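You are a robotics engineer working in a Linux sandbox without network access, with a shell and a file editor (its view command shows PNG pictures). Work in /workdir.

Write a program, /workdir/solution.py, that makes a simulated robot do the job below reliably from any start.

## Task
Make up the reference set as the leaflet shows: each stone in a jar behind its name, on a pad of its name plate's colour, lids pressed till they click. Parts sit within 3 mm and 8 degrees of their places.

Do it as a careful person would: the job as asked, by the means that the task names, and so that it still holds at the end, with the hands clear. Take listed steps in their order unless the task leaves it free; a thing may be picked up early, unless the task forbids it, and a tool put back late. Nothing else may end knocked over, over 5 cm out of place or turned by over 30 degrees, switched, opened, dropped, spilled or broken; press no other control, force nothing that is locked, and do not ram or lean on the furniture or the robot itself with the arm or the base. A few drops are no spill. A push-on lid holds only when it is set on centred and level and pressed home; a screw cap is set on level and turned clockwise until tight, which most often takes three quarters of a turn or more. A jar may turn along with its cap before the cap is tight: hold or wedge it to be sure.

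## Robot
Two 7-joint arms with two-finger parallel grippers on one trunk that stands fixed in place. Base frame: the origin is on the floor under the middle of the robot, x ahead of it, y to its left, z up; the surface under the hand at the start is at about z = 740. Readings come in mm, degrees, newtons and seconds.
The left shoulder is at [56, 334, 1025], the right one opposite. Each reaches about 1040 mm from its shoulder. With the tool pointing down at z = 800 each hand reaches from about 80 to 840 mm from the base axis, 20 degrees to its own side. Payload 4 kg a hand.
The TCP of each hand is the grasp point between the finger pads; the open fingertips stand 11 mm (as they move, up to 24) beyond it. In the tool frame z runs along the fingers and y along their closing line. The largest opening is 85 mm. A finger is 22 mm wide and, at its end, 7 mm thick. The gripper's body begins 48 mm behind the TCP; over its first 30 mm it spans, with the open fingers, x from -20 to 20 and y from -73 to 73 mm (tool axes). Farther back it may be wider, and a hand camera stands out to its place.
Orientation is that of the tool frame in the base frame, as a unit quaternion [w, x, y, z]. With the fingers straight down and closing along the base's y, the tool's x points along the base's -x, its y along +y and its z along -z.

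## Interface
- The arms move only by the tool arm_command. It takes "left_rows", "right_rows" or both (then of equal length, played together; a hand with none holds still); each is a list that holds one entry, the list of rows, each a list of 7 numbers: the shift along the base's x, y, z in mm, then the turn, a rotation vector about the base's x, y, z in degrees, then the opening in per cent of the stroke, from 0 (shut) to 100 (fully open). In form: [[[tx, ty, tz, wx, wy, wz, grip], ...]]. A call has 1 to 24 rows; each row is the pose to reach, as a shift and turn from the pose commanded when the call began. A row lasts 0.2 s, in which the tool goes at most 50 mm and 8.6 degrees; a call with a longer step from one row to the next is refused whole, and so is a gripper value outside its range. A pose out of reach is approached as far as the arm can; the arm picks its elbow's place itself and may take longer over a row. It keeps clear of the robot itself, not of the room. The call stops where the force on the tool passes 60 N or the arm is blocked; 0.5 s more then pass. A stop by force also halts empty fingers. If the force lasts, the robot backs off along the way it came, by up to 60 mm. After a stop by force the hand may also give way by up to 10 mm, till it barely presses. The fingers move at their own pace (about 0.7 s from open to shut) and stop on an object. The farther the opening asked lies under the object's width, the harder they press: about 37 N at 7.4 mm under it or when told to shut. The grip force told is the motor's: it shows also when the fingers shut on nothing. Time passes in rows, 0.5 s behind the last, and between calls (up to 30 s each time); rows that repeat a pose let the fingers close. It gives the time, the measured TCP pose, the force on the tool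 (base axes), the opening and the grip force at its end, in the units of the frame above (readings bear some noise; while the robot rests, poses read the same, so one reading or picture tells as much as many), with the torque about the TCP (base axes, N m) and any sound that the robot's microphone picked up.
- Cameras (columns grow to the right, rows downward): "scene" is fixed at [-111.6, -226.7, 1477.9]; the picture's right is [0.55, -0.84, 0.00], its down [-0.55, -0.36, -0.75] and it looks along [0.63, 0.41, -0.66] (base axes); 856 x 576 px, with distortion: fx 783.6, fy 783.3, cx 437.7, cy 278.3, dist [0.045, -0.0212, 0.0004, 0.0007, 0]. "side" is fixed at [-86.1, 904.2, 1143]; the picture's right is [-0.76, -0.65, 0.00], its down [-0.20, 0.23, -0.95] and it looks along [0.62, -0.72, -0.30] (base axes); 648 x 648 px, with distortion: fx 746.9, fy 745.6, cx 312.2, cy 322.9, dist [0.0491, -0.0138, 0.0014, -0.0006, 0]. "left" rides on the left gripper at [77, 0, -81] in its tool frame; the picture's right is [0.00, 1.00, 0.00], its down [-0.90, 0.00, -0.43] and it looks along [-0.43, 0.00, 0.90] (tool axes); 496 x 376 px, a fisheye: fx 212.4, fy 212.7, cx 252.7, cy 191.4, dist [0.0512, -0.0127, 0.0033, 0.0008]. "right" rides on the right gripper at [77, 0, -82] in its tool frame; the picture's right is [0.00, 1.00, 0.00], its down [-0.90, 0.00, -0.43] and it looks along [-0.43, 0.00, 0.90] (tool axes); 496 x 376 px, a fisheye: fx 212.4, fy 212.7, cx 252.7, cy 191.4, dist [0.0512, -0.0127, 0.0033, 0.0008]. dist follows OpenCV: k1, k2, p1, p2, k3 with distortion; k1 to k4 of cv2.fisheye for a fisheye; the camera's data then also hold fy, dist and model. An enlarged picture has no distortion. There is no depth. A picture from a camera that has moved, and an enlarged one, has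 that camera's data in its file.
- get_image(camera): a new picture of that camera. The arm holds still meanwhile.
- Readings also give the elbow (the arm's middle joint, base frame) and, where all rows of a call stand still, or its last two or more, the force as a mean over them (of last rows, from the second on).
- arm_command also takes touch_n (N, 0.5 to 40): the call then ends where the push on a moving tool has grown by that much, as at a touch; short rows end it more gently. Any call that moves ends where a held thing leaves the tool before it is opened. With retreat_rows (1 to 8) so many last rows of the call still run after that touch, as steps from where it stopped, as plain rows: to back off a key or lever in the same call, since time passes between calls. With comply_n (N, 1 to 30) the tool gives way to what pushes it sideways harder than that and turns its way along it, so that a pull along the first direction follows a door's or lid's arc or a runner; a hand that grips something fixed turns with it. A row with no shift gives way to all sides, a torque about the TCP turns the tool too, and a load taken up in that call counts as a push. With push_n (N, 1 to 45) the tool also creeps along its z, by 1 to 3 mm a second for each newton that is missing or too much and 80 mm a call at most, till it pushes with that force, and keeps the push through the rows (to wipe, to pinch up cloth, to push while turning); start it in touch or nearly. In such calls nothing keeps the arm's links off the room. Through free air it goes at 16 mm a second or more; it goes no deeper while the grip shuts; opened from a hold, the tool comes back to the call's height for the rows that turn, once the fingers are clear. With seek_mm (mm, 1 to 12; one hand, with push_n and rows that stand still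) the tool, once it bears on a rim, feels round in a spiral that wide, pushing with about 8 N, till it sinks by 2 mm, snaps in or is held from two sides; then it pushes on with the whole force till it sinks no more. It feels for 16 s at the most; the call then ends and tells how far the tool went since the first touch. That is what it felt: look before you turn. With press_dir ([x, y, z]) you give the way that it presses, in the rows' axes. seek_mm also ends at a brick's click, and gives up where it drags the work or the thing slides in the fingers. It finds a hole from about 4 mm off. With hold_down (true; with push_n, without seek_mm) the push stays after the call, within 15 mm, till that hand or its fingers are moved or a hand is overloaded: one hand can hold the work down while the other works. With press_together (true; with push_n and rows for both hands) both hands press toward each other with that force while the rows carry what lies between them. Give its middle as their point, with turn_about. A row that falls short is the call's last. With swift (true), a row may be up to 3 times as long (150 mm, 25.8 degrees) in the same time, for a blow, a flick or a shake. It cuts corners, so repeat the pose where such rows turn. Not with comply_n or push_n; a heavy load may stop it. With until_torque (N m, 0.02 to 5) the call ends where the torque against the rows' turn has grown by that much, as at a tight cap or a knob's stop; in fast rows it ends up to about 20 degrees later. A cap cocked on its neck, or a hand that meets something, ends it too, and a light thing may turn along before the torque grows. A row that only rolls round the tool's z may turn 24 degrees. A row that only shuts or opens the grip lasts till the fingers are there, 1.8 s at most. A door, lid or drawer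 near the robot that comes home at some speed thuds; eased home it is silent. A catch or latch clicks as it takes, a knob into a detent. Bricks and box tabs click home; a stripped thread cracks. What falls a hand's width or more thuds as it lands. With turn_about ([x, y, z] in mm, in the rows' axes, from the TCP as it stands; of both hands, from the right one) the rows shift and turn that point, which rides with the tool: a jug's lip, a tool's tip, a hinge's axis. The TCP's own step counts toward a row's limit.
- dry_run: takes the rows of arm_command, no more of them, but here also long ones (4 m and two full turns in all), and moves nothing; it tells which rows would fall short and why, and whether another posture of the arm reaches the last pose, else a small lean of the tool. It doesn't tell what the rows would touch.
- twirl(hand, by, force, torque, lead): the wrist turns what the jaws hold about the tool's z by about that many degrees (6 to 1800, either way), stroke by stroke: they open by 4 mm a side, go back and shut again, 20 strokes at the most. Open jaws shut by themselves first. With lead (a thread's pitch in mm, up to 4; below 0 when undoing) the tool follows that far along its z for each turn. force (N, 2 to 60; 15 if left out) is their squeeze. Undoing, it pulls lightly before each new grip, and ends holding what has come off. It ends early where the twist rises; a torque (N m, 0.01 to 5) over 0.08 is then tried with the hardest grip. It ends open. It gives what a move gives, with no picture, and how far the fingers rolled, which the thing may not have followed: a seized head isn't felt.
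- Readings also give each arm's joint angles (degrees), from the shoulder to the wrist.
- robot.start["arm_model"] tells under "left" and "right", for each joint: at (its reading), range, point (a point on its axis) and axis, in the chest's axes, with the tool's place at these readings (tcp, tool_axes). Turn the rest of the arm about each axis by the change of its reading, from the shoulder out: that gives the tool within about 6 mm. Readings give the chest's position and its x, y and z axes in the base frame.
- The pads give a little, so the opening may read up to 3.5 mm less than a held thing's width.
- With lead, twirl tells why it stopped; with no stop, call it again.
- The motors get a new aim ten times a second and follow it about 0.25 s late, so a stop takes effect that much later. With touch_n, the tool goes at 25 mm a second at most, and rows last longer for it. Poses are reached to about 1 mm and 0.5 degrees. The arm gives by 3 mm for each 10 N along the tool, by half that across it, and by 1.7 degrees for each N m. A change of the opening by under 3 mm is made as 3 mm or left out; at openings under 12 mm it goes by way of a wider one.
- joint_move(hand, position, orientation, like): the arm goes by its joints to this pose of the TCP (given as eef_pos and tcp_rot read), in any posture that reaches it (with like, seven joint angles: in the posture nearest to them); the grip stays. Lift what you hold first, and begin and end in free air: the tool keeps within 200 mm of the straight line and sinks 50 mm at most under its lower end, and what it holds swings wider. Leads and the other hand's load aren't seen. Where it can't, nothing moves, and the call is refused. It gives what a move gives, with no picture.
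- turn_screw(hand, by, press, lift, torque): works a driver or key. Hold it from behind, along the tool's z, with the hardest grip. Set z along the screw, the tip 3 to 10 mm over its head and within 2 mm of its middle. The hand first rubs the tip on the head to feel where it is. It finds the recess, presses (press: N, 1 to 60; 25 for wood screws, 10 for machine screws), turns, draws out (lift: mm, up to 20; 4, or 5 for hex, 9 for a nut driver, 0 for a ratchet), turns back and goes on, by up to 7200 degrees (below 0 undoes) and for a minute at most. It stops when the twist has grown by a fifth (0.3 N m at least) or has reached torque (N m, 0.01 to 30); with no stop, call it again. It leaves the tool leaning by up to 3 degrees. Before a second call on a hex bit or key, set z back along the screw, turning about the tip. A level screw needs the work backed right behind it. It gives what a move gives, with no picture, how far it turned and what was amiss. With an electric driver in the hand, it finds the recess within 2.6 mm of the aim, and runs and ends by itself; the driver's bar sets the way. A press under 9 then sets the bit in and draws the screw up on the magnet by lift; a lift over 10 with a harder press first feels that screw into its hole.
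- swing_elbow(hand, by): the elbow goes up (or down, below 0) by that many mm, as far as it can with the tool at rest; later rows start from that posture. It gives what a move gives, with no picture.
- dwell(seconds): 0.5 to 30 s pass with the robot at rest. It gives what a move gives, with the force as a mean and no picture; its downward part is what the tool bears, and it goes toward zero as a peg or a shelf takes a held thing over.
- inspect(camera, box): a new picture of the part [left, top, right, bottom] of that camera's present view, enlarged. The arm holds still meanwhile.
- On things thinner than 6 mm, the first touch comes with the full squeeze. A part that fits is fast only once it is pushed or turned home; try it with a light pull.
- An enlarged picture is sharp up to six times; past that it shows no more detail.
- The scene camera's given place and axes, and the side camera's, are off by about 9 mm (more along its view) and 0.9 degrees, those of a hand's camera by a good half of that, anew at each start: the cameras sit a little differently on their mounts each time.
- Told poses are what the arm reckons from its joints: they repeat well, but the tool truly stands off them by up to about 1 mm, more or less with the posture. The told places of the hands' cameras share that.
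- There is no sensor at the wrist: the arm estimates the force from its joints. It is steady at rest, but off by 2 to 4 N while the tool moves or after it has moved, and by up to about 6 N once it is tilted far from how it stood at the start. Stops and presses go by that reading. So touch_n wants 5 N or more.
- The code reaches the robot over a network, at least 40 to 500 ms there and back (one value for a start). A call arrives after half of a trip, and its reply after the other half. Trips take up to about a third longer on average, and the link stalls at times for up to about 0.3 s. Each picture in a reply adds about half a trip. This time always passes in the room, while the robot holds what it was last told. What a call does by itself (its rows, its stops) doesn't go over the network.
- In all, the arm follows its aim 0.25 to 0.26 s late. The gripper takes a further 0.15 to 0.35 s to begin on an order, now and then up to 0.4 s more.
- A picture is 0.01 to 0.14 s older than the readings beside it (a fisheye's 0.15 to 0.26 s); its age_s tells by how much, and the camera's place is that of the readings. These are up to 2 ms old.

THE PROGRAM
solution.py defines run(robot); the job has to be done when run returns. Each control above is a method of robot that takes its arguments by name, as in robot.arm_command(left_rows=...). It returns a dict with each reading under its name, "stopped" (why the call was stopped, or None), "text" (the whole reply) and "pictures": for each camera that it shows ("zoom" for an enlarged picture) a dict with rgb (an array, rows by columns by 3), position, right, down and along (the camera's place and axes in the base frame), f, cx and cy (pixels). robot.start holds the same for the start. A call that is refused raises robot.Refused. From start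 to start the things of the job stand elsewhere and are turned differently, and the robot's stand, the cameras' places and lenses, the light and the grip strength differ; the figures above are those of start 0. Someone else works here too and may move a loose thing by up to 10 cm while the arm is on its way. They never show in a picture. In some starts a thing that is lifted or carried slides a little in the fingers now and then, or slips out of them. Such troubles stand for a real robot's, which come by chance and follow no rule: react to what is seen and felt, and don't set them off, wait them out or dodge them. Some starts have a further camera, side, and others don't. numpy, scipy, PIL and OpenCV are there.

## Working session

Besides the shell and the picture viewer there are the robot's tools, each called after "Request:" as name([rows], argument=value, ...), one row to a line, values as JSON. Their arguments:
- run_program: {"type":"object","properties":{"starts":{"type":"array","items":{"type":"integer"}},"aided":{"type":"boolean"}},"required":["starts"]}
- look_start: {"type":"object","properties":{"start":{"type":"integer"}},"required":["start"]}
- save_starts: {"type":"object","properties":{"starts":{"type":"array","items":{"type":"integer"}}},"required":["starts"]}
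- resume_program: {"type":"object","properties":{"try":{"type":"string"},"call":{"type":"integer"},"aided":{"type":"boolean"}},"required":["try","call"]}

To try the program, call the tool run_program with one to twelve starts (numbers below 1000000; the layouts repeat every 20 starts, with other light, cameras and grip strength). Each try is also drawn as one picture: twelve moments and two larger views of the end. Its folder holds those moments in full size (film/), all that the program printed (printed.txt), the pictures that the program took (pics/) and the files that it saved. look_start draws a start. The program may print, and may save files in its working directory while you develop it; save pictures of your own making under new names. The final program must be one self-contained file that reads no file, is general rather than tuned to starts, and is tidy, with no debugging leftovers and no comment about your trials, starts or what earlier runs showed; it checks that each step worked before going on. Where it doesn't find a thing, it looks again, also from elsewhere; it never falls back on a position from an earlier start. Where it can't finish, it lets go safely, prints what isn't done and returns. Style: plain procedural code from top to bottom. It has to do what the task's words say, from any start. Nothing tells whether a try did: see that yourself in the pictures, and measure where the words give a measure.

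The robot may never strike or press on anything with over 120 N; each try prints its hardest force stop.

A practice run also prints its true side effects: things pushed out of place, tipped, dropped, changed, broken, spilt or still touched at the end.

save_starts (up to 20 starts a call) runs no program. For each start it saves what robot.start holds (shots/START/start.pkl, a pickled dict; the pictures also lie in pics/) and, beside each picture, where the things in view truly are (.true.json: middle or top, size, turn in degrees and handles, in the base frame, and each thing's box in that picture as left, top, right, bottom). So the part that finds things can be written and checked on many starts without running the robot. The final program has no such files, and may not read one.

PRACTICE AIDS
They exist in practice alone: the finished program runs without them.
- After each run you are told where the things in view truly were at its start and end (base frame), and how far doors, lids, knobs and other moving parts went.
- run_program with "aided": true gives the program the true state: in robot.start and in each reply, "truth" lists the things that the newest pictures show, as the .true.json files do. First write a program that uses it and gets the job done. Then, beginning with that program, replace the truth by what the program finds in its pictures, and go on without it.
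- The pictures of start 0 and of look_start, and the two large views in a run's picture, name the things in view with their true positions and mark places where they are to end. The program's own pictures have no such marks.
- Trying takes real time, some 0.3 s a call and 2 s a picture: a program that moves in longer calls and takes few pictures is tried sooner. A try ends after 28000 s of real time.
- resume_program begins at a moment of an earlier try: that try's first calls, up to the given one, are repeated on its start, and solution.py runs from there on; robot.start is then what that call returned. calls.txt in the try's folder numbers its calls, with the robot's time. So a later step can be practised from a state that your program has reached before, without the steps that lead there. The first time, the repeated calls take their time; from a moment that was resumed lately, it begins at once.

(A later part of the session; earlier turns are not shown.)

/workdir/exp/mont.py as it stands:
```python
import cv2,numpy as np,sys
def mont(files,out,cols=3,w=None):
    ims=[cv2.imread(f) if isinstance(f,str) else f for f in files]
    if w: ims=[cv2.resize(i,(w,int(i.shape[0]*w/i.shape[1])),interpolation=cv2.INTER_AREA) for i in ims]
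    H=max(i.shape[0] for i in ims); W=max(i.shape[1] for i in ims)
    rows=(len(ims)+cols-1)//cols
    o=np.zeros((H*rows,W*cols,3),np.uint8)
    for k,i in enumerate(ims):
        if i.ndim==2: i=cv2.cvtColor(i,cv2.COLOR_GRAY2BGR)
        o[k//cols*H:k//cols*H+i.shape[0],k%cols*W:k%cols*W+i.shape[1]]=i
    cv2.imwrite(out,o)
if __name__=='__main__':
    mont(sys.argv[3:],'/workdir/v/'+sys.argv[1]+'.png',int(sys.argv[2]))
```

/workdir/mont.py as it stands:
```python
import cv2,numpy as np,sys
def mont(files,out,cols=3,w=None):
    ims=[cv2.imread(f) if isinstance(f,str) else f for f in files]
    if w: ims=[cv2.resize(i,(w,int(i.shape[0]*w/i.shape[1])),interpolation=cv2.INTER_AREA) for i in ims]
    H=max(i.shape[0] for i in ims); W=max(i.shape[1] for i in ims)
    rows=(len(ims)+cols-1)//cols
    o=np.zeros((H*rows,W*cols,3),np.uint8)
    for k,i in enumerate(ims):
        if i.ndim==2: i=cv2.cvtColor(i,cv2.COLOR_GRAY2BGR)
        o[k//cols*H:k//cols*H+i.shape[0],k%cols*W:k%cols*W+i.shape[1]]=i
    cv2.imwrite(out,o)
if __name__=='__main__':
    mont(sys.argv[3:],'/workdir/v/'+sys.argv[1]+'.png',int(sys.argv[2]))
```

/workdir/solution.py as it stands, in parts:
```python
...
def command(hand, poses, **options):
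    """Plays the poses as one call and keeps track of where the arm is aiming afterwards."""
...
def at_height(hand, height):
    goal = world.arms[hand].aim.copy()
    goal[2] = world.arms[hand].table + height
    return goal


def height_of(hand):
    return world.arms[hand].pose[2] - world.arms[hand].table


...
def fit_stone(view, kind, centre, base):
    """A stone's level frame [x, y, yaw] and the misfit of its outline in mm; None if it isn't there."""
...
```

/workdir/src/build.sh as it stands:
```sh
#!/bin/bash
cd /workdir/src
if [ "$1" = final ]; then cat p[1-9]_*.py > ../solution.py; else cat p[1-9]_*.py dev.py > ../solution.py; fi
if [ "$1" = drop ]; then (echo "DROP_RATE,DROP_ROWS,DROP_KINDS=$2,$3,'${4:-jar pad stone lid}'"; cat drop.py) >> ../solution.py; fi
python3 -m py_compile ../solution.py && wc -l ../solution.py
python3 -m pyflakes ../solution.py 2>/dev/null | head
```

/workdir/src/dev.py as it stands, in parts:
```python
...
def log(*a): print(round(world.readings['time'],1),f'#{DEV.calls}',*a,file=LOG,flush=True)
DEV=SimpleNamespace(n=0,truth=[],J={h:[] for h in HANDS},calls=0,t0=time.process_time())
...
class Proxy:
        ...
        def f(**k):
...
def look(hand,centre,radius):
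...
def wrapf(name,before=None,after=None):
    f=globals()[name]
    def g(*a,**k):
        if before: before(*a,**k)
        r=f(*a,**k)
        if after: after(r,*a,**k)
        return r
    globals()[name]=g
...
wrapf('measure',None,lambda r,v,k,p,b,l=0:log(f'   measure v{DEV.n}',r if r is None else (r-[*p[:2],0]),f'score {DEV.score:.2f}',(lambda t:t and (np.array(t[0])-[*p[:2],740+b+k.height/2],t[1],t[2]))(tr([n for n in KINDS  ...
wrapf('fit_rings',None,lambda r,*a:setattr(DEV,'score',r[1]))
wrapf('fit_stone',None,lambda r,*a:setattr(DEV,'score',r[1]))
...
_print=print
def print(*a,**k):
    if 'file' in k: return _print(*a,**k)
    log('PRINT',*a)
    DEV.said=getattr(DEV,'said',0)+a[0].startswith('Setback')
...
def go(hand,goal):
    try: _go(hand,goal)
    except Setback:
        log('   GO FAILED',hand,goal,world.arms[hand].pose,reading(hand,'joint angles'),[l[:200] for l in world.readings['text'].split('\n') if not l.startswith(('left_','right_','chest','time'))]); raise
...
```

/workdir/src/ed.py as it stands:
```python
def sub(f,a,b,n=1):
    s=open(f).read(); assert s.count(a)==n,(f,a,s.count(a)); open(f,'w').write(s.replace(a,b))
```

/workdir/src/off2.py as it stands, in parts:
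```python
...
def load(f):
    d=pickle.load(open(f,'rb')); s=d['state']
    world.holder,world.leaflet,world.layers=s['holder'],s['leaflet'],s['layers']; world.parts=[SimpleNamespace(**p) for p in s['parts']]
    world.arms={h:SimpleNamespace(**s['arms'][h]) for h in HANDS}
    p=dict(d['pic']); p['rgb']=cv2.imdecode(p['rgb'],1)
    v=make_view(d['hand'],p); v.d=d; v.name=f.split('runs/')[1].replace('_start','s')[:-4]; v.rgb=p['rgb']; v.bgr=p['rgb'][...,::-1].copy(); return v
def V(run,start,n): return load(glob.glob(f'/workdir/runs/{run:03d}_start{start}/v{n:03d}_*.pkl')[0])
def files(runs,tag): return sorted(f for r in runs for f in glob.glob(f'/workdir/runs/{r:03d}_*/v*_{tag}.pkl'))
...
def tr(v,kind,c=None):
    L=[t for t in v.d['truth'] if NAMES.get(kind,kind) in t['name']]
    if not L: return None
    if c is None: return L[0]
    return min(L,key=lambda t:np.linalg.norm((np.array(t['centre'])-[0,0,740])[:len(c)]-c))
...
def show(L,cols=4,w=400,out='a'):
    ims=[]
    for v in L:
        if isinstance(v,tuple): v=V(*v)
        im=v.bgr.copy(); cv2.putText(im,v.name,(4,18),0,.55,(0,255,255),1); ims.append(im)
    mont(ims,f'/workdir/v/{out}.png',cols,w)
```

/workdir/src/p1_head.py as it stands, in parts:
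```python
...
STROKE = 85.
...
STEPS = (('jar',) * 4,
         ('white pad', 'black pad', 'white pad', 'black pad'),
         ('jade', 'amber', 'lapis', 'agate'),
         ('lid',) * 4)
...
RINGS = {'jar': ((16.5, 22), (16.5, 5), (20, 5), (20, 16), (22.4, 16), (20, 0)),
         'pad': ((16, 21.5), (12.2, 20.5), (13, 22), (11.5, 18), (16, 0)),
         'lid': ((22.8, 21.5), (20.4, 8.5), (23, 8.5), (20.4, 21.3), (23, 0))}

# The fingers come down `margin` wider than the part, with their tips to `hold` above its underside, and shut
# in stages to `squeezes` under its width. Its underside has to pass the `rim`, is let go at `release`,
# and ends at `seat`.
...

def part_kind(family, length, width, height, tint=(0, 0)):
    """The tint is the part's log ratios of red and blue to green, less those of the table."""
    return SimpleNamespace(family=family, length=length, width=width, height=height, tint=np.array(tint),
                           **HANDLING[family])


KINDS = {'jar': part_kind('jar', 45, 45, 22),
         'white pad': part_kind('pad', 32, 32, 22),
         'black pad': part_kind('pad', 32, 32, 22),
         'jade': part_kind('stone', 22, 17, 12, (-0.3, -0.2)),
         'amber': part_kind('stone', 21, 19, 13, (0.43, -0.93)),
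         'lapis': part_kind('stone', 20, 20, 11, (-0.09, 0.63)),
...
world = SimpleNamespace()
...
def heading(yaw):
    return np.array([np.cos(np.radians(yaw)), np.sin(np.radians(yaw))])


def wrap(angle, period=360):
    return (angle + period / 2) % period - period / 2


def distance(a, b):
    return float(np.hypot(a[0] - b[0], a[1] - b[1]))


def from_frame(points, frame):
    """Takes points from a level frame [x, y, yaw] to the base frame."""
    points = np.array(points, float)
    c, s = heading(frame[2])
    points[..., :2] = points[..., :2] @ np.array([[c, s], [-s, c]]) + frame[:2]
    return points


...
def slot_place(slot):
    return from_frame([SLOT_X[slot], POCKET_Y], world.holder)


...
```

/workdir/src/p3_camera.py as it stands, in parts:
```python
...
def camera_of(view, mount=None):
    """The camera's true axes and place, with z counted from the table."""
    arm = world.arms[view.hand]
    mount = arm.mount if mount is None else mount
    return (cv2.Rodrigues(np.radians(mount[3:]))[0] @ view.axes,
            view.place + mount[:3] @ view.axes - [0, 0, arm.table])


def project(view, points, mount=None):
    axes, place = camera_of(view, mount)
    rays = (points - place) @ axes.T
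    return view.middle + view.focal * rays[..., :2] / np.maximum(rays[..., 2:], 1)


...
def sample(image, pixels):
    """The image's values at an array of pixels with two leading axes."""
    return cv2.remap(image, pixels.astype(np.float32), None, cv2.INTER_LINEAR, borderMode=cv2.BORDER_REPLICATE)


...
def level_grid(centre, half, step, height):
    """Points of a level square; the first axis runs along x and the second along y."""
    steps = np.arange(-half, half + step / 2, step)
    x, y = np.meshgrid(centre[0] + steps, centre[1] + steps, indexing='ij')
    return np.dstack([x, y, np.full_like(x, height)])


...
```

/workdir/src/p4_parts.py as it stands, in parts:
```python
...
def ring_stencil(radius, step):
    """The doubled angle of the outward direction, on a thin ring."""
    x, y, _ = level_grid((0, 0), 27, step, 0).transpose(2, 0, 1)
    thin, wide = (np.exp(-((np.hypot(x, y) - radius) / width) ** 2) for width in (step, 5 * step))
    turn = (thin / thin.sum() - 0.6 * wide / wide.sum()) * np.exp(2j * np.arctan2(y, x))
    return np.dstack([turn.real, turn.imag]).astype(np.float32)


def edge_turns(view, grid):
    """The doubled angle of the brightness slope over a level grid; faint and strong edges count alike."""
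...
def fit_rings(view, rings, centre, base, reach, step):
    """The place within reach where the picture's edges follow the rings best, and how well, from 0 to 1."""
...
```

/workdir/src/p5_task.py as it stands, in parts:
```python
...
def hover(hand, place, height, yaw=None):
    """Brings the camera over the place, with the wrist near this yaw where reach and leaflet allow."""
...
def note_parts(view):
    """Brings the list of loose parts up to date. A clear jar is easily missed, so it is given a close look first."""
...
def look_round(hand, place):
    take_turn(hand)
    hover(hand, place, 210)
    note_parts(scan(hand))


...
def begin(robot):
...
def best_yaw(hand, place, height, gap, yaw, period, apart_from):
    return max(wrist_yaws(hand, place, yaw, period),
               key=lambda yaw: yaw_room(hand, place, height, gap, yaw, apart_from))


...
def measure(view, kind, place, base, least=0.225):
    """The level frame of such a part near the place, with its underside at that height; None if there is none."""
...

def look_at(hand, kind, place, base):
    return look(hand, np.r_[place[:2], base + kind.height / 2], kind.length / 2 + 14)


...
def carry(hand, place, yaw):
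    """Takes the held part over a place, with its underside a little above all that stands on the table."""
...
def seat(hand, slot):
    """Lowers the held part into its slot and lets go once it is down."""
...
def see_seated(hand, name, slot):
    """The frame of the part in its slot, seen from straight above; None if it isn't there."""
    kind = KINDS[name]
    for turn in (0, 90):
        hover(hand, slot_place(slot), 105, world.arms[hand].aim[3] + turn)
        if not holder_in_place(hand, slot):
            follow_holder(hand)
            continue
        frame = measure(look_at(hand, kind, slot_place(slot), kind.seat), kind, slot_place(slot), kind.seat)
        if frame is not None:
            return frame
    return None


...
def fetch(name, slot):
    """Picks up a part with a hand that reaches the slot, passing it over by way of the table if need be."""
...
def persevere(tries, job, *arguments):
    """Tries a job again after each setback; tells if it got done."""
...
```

```bash
cd /workdir/src; python3 - <<'E'
from off2 import *
import re
L=[]
def near(run,s,n,tag):
    fs=sorted(glob.glob(f'/workdir/runs/{run:03d}_start{s}/v*_{tag}.pkl')); fs=[f for f in fs if int(f.split('/')[-1][1:4])<=n]; return load(fs[-1])
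L=[near(23,40,193,'examine'),near(23,40,260,'examine'),V(23,42,143),V(23,44,75),V(23,45,103),V(23,46,82),V(23,32,91),V(23,45,188)]
show(L,4,400)
E
```

```text
(no output)
```

View /workdir/v/a.png

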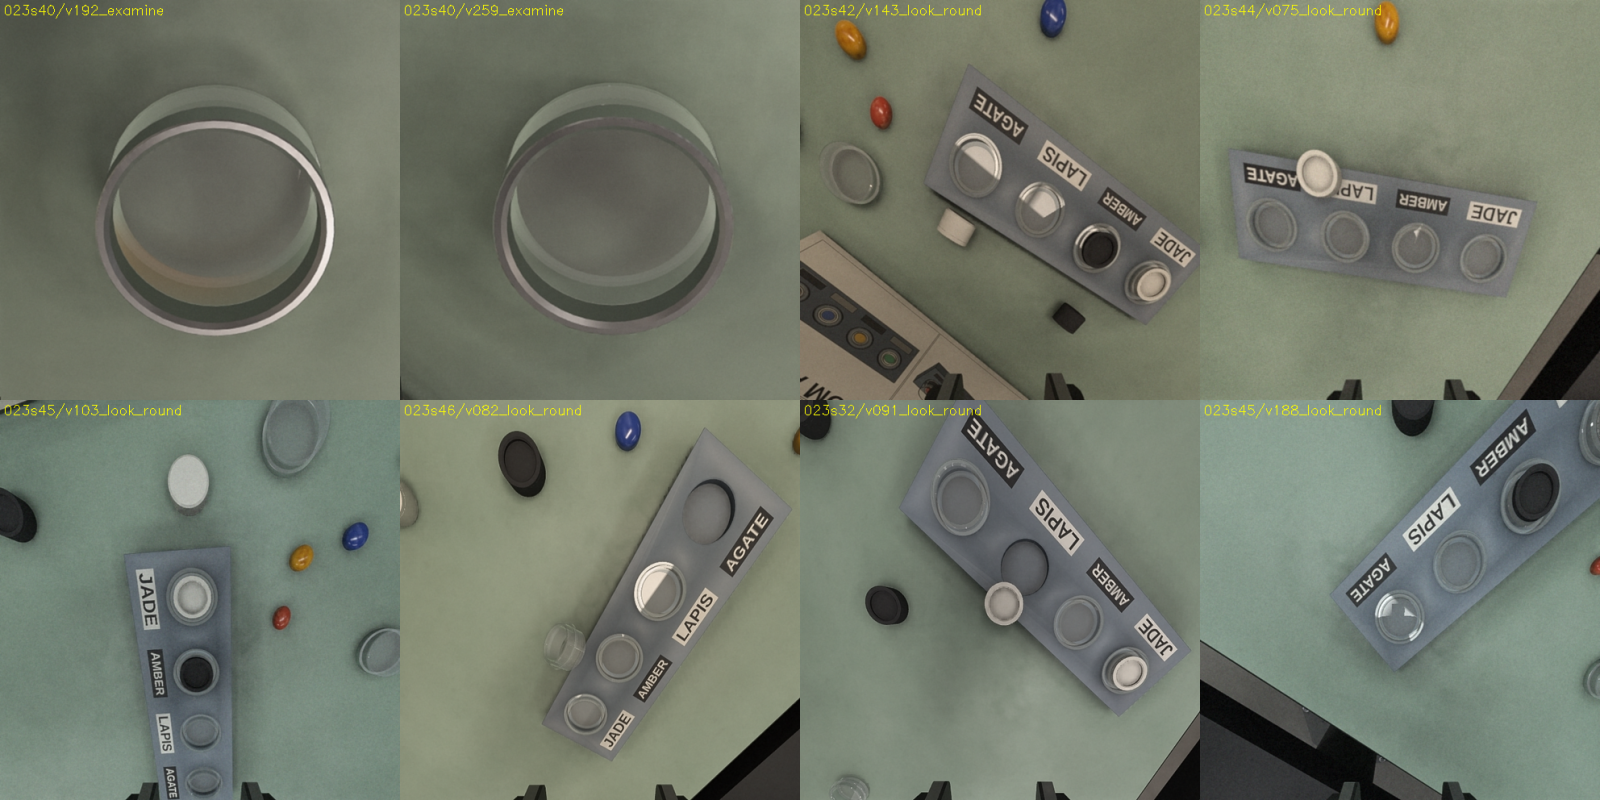

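```bash
cd /workdir; awk '/== jar 2/{f=1} /== jar 3/{f=0} f' runs/023_start32/log.txt | grep -E "measure|==|Setback" | cut -c1-150; cd src; cat > seatstat.py <<'E'
from off2 import *
import collections
R=collections.defaultdict(list)
for f in files([17,18,19,20,22,23],'see_seated'):
    v=load(f); c=v.d['centre']
    slot=min(range(4),key=lambda s:distance(slot_place(s),c))
    fam={27:'jar',31:'pad',44:'lid'}.get(round(c[2]))
    if fam is None or abs(v.d['radius']-{'jar':36.5,'pad':30,'lid':37}[fam])>.1: continue
    base={'jar':16,'pad':20,'lid':32}[fam]
    t=tr(v,{'pad':'white pad'}.get(fam,fam),c[:2]); there=t is not None and distance(t['centre'],c)<4
    R[fam].append((f,slot,there))
pickle.dump(dict(R),open('/workdir/v/seat.pkl','wb'))
for fam in R:
    base={'jar':16,'pad':20,'lid':32}[fam]; S={True:[],False:[]}
    for f,slot,there in R[fam]:
        v=load(f); S[there].append(round(float(fit_rings(v,RINGS[fam],slot_place(slot),base,9,.3)[1]),2))
    print(fam,len(S[True]),sorted(S[True])[:12],len(S[False]),sorted(S[False])[::-1])
E
python3 seatstat.py
```

```text
252.9 #157 == jar 2
254.9 #160    measure v48 None score 0.19 None
258.9 #163    measure v50 None score 0.22 None
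267.2 #169    measure v52 [-0.24 -0.14  0.  ] score 0.35 (array([-0.27, -0.32,  0.  ]), -81.0, 0)
279.2 #175 PRINT Setback: the left hand was stopped: injected drop
286.8 #181 == jar 2
290.8 #185    measure v55 None score 0.18 None
294.9 #188    measure v57 [ 0.42 -1.13  0.  ] score 0.23 None
jar 137 [0.33, 0.33, 0.33, 0.35, 0.35, 0.35, 0.36, 0.36, 0.36, 0.36, 0.36, 0.36] 92 [0.23, 0.22, 0.22, 0.22, 0.22, 0.22, 0.22, 0.22, 0.22, 0.22, 0.22, 0.21, 0.21, 0.21, 0.21, 0.21, 0.21, 0.21, 0.21, 0.21, 0.21, 0.21, 0.21, 0.21, 0.21, 0.21, 0.21, 0.21, 0.21, 0.2, 0.2, 0.2, 0.2, 0.2, 0.2, 0.2, 0.2, 0.2, 0.2, 0.2, 0.2, 0.2, 0.2, 0.2, 0.2, 0.2, 0.2, 0.19, 0.19, 0.19, 0.19, 0.19, 0.19, 0.19, 0.19, 0.19, 0.19, 0.19, 0.19, 0.19, 0.19, 0.19, 0.19, 0.19, 0.19, 0.19, 0.19, 0.19, 0.19, 0.19, 0.19, 0.19, 0.18, 0.18, 0.18, 0.18, 0.18, 0.18, 0.18, 0.18, 0.18, 0.18, 0.18, 0.18, 0.18, 0.18, 0.18, 0.18, 0.18, 0.17, 0.17, 0.16]
pad 119 [0.23, 0.26, 0.27, 0.28, 0.29, 0.29, 0.3, 0.3, 0.3, 0.31, 0.31, 0.31] 144 [0.19, 0.19, 0.19, 0.18, 0.18, 0.18, 0.18, 0.18, 0.18, 0.18, 0.17, 0.17, 0.17, 0.17, 0.17, 0.17, 0.17, 0.17, 0.17, 0.17, 0.17, 0.17, 0.17, 0.17, 0.17, 0.17, 0.17, 0.17, 0.17, 0.17, 0.16, 0.16, 0.16, 0.16, 0.16, 0.16, 0.16, 0.16, 0.16, 0.16, 0.16, 0.16, 0.16, 0.16, 0.16, 0.16, 0.16, 0.16, 0.16, 0.16, 0.16, 0.16, 0.16, 0.16, 0.16, 0.16, 0.16, 0.16, 0.16, 0.16, 0.16, 0.16, 0.16, 0.16, 0.16, 0.16, 0.16, 0.16, 0.15, 0.15, 0.15, 0.15, 0.15, 0.15, 0.15, 0.15, 0.15, 0.15, 0.15, 0.15, 0.15, 0.15, 0.15, 0.15, 0.15, 0.15, 0.15, 0.15, 0.15, 0.15, 0.15, 0.15, 0.15, 0.15, 0.15, 0.15, 0.15, 0.15, 0.15, 0.15, 0.15, 0.15, 0.14, 0.14, 0.14, 0.14, 0.14, 0.14, 0.14, 0.14, 0.14, 0.14, 0.14, 0.14, 0.14, 0.14, 0.14, 0.14, 0.14, 0.14, 0.14, 0.14, 0.14, 0.14, 0.14, 0.14, 0.14, 0.14, 0.14, 0.14, 0.13, 0.13, 0.13, 0.13, 0.13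, 0.13, 0.13, 0.13, 0.13, 0.13, 0.13, 0.12, 0.12, 0.12]
lid 67 [0.24, 0.24, 0.24, 0.24, 0.25, 0.25, 0.26, 0.26, 0.26, 0.26, 0.26, 0.26] 61 [0.35, 0.35, 0.33, 0.32, 0.32, 0.32, 0.32, 0.31, 0.31, 0.31, 0.3, 0.3, 0.29, 0.29, 0.28, 0.28, 0.28, 0.28, 0.27, 0.27, 0.26, 0.25, 0.25, 0.2, 0.2, 0.2, 0.2, 0.19, 0.19, 0.19, 0.19, 0.19, 0.19, 0.19, 0.19, 0.18, 0.18, 0.18, 0.18, 0.18, 0.18, 0.18, 0.18, 0.18, 0.18, 0.18, 0.17, 0.17, 0.17, 0.17, 0.17, 0.17, 0.17, 0.17, 0.17, 0.17, 0.17, 0.17, 0.17, 0.17, 0.16]
```

```bash
cd /workdir/src; cat > prof.py <<'E'
from off2 import *
R=pickle.load(open('/workdir/v/seat.pkl','rb')); out={}
for fam in R:
    base={'jar':16,'pad':20,'lid':32}[fam]; top=base+{'jar':22,'pad':21.5,'lid':21.5}[fam]
    rows=[]
    for f,slot,there in R[fam]:
        v=load(f); c,s=fit_rings(v,RINGS[fam],slot_place(slot),base,9,.3)
        if fam=='lid' and s>.235: there=True
        E=edge_turns(v,level_grid(slot_place(slot),27+2.1,.3,top))
        rows.append((f,there,s,np.array([cv2.matchTemplate(E,ring_stencil(r,.3),cv2.TM_CCORR) for r in np.arange(9,25.1,.25)]),distance(camera_of(v)[1],slot_place(slot))))
    out[fam]=rows
pickle.dump(out,open('/workdir/v/prof.pkl','wb'))
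E
python3 prof.py; python3 - <<'E'
import pickle,numpy as np,cv2
P=pickle.load(open('/workdir/v/prof.pkl','rb')); im=np.full((900,1300,3),255,np.uint8)
for k,fam in enumerate(P):
    print(fam,np.percentile([r[4] for r in P[fam]],[50,90,100]))
    for f,there,s,A,d in P[fam]:
        if d>15: continue
        t=A.clip(0).sum(0); i,j=np.unravel_index(t.argmax(),t.shape); p=A[:,i,j]
        cv2.polylines(im,[np.int32(np.c_[10+np.arange(len(p))*20,300*k+220-200*p])],False,(0,150,0) if there else (0,0,255),1)
    cv2.putText(im,fam,(10,300*k+20),0,.7,(0,0,0),2)
    for r in range(9,26): cv2.putText(im,str(r),(int((r-9)*80),300*k+295),0,.5,(0,0,0),1)
cv2.imwrite('/workdir/v/a.png',im)
E
```

```text
jar [ 5.51309978  7.9228588  11.31305544]
pad [ 5.12091083  7.78611799 11.48048808]
lid [4.96476414 6.44383799 9.80665729]
```

View /workdir/v/a.png

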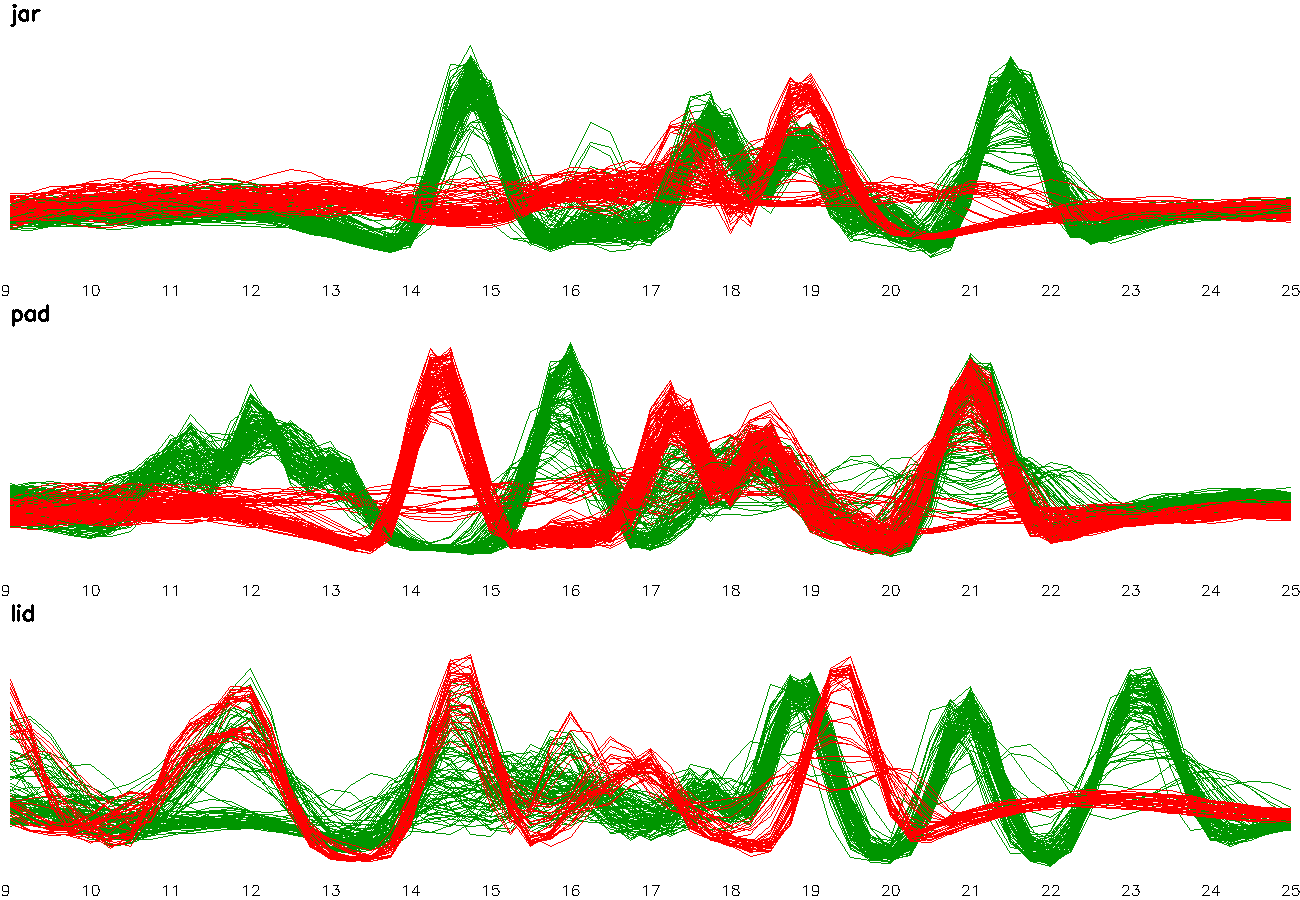

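```bash
cd /workdir/src; cat > t17.py <<'E'
from off2 import *
P=pickle.load(open('/workdir/v/prof.pkl','rb')); R=pickle.load(open('/workdir/v/seat.pkl','rb'))
SR={'jar':((16.5,5),(22.4,16)),'pad':((16,21.5),(12.2,20.5)),'lid':((22.8,23),(23,10),(20.4,10))}
for fam in P:
    base={'jar':16,'pad':20,'lid':32}[fam]; S={True:[],False:[]}; C=[]
    for (f,there,*_),(f2,slot,_) in zip(P[fam],R[fam]):
        v=load(f); S[there].append((round(float(fit_rings(v,SR[fam],slot_place(slot),base,4,.3)[1]),2),v.name))
        if fam=='pad':
            g=level_grid(slot_place(slot),30,1,40); d=np.linalg.norm(g[...,:2]-slot_place(slot),axis=2); L=sample(v.light,project(v,g))
            C.append((there,slot%2,np.median(L[d<15])-np.median(L[(d>25)&(d<29)])))
    print(fam,sorted(S[True])[:5],'\n   ',sorted(S[False])[::-1][:5])
    if C:
        for k in((True,0),(True,1),(False,0),(False,1)): print(k,np.percentile([c[2] for c in C if c[:2]==k],[0,5,50,95,100]))
E
python3 t17.py
```

```text
jar [(0.41, '017s19/v053_see_seated'), (0.43, '017s17/v053_see_seated'), (0.5, '020s37/v053_see_seated'), (0.52, '022s36/v039_see_seated'), (0.52, '022s39/v046_see_seated')] 
    [(0.22, '023s46/v136_see_seated'), (0.22, '023s46/v086_see_seated'), (0.22, '023s46/v079_see_seated'), (0.22, '023s46/v050_see_seated'), (0.22, '023s44/v032_see_seated')]
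pad [(0.47, '022s21/v059_see_seated'), (0.48, '023s48/v121_see_seated'), (0.49, '017s1/v100_see_seated'), (0.51, '017s17/v074_see_seated'), (0.52, '017s1/v088_see_seated')] 
    [(0.27, '023s42/v242_see_seated'), (0.26, '023s48/v113_see_seated'), (0.26, '023s42/v319_see_seated'), (0.26, '023s42/v287_see_seated'), (0.26, '023s42/v272_see_seated')]
(True, 0) [0.33 0.39 0.46 0.5  0.52]
(True, 1) [-1.   -0.93 -0.84 -0.8  -0.78]
(False, 0) [-0.17 -0.12  0.02  0.07  0.14]
(False, 1) [-0.04  0.    0.03  0.11  0.13]
lid [(0.53, '022s31/v130_see_seated'), (0.54, '022s39/v124_see_seated'), (0.55, '020s29/v133_see_seated'), (0.55, '022s39/v117_see_seated'), (0.56, '017s15/v158_see_seated')] 
    [(0.18, '023s40/v275_see_seated'), (0.17, '023s40/v319_see_seated'), (0.17, '023s40/v310_see_seated'), (0.17, '023s40/v299_see_seated'), (0.17, '023s40/v297_see_seated')]
```

```bash
cd /workdir/src; python3 - <<'E'
from ed import sub
sub('p1_head.py','''
# The fingers come down''','''# Those of them that tell a part in its slot from what lies under it. A lid stands a little high till it is pressed.
SEATED_RINGS = {'jar': ((16.5, 5), (22.4, 16)),
                'pad': ((16, 21.5), (12.2, 20.5)),
                'lid': ((22.8, 23), (23, 10), (20.4, 10))}

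# The fingers come down''')
sub('p1_head.py','''def part_kind(family, length, width, height, tint=(0, 0)):
    """The tint is the part's log ratios of red and blue to green, less those of the table."""
    return SimpleNamespace(family=family, length=length, width=width, height=height, tint=np.array(tint),
''','''def part_kind(family, length, width, height, tint=(0, 0), shade=0):
    """The tint is the part's log ratios of red and blue to green, its shade the log brightness; both less the table's."""
    return SimpleNamespace(family=family, length=length, width=width, height=height, tint=np.array(tint), shade=shade,
''')
sub('p1_head.py',"'white pad': part_kind('pad', 32, 32, 22)","'white pad': part_kind('pad', 32, 32, 22, shade=0.45)")
sub('p1_head.py',"'black pad': part_kind('pad', 32, 32, 22)","'black pad': part_kind('pad', 32, 32, 22, shade=-0.9)")
sub('p5_task.py','''def look_at(hand''','''def measure_seated(view, kind, slot):
    """The level frame of such a part in the slot; None if there is none, or if it doesn't lie flat."""
    place = slot_place(slot)
    if kind.family == 'stone':
        frame, error = fit_stone(view, kind, place, kind.seat)
        return frame if error < 0.13 and distance(frame, place) < 6 else None
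    centre, score = fit_rings(view, SEATED_RINGS[kind.family], place, kind.seat, 4, 0.3)
    grid = level_grid(place, 30, 1, kind.seat + kind.height)
    away, light = np.linalg.norm(grid[..., :2] - place, axis=2), sample(view.light, project(view, grid))
    shade = np.median(light[away < 15]) - np.median(light[np.abs(away - 27) < 2])
    return np.r_[centre, 0] if score > 0.35 and shade * kind.shade >= 0.4 * kind.shade ** 2 else None


def look_at(hand''')
sub('p5_task.py',"frame = measure(look_at(hand, kind, slot_place(slot), kind.seat), kind, slot_place(slot), kind.seat)","frame = measure_seated(look_at(hand, kind, slot_place(slot), kind.seat), kind, slot)")
sub('dev.py',"wrapf('fit_rings'","""wrapf('measure_seated',None,lambda r,v,k,s:log(f'   seated v{DEV.n}',r if r is None else (r-[*slot_place(s),0]),f'score {DEV.score:.2f}',(lambda t:t and (np.array(t[0])-[*slot_place(s),740+k.seat+k.height/2],t[1],t[2]))(tr([n for n in KINDS if KINDS[n] is k][0],slot_place(s)))))
wrapf('fit_rings'""")
E
cat > throw.py <<'E'

# ================= practice only: lets parts fall over the holder and photographs the result
rng=np.random.default_rng(int(time.time()*1000)%2**31)
def holder_views(hand):
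    out=[]
    for x in (-100,0,100):
        hover(hand,from_frame([x,0],world.holder),190,min((world.holder[2]+90,world.holder[2]-90),key=lambda y:abs(wrap(y-world.arms[hand].aim[3]))))
        out.append(look(hand,np.r_[from_frame([x/2,0],world.holder),25],150))
    return out
def throw(name,slot):
    hand=fetch(name,slot); arm=world.arms[hand]
    spot=from_frame([rng.uniform(-135,135),rng.uniform(-50,50)],world.holder)
    carry(hand,spot,best_yaw(hand,spot,100,40,0,10,None)); go(hand,at_height(hand,height_of(hand)+8))
    d=np.r_[heading(rng.uniform(0,360))*rng.uniform(3,15),0,0,0,0]
    arm.grip=100*(KINDS[name].width+4)/STROKE; command(hand,[arm.aim+d*i for i in (-1,0,1,2)]); arm.held=None
    vs=holder_views(hand)
    log('THROWN',name,f'v{DEV.n}')
    for v in vs: note_parts(v)
    look_round(hand,arm.aim[:2]*.3+spot*.7)
def run(robot):
    begin(Proxy(robot)); persevere(2,get_ready)
    k=int(world.holder[0]*100)%6
    done={0:1,1:5,2:5,3:8,4:9,5:12}[k]
    jobs=[(n,s) for step in STEPS for s,n in enumerate(step)]
    for n,s in jobs[:done]: persevere(4,put_in,n,s)
    rest={0:['jar']*7+['lid']*4,1:['black pad','white pad']*4+['jade','amber','lapis','agate'],2:['black pad','white pad']*4+['lid']*4,3:['jade','amber','lapis','agate']*3,4:['amber','lapis','agate']*3+['lid']*4,5:['lid']*10}[k]
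    for n in rest:
        if not any(p.name==n and not p.doubts for p in world.parts): continue
        if not persevere(1,throw,n,1): persevere(1,recover)
    _print(k)
E
./build.sh; cat throw.py >> ../solution.py; python3 -m py_compile ../solution.py
```

```text
1400 ../solution.py
```

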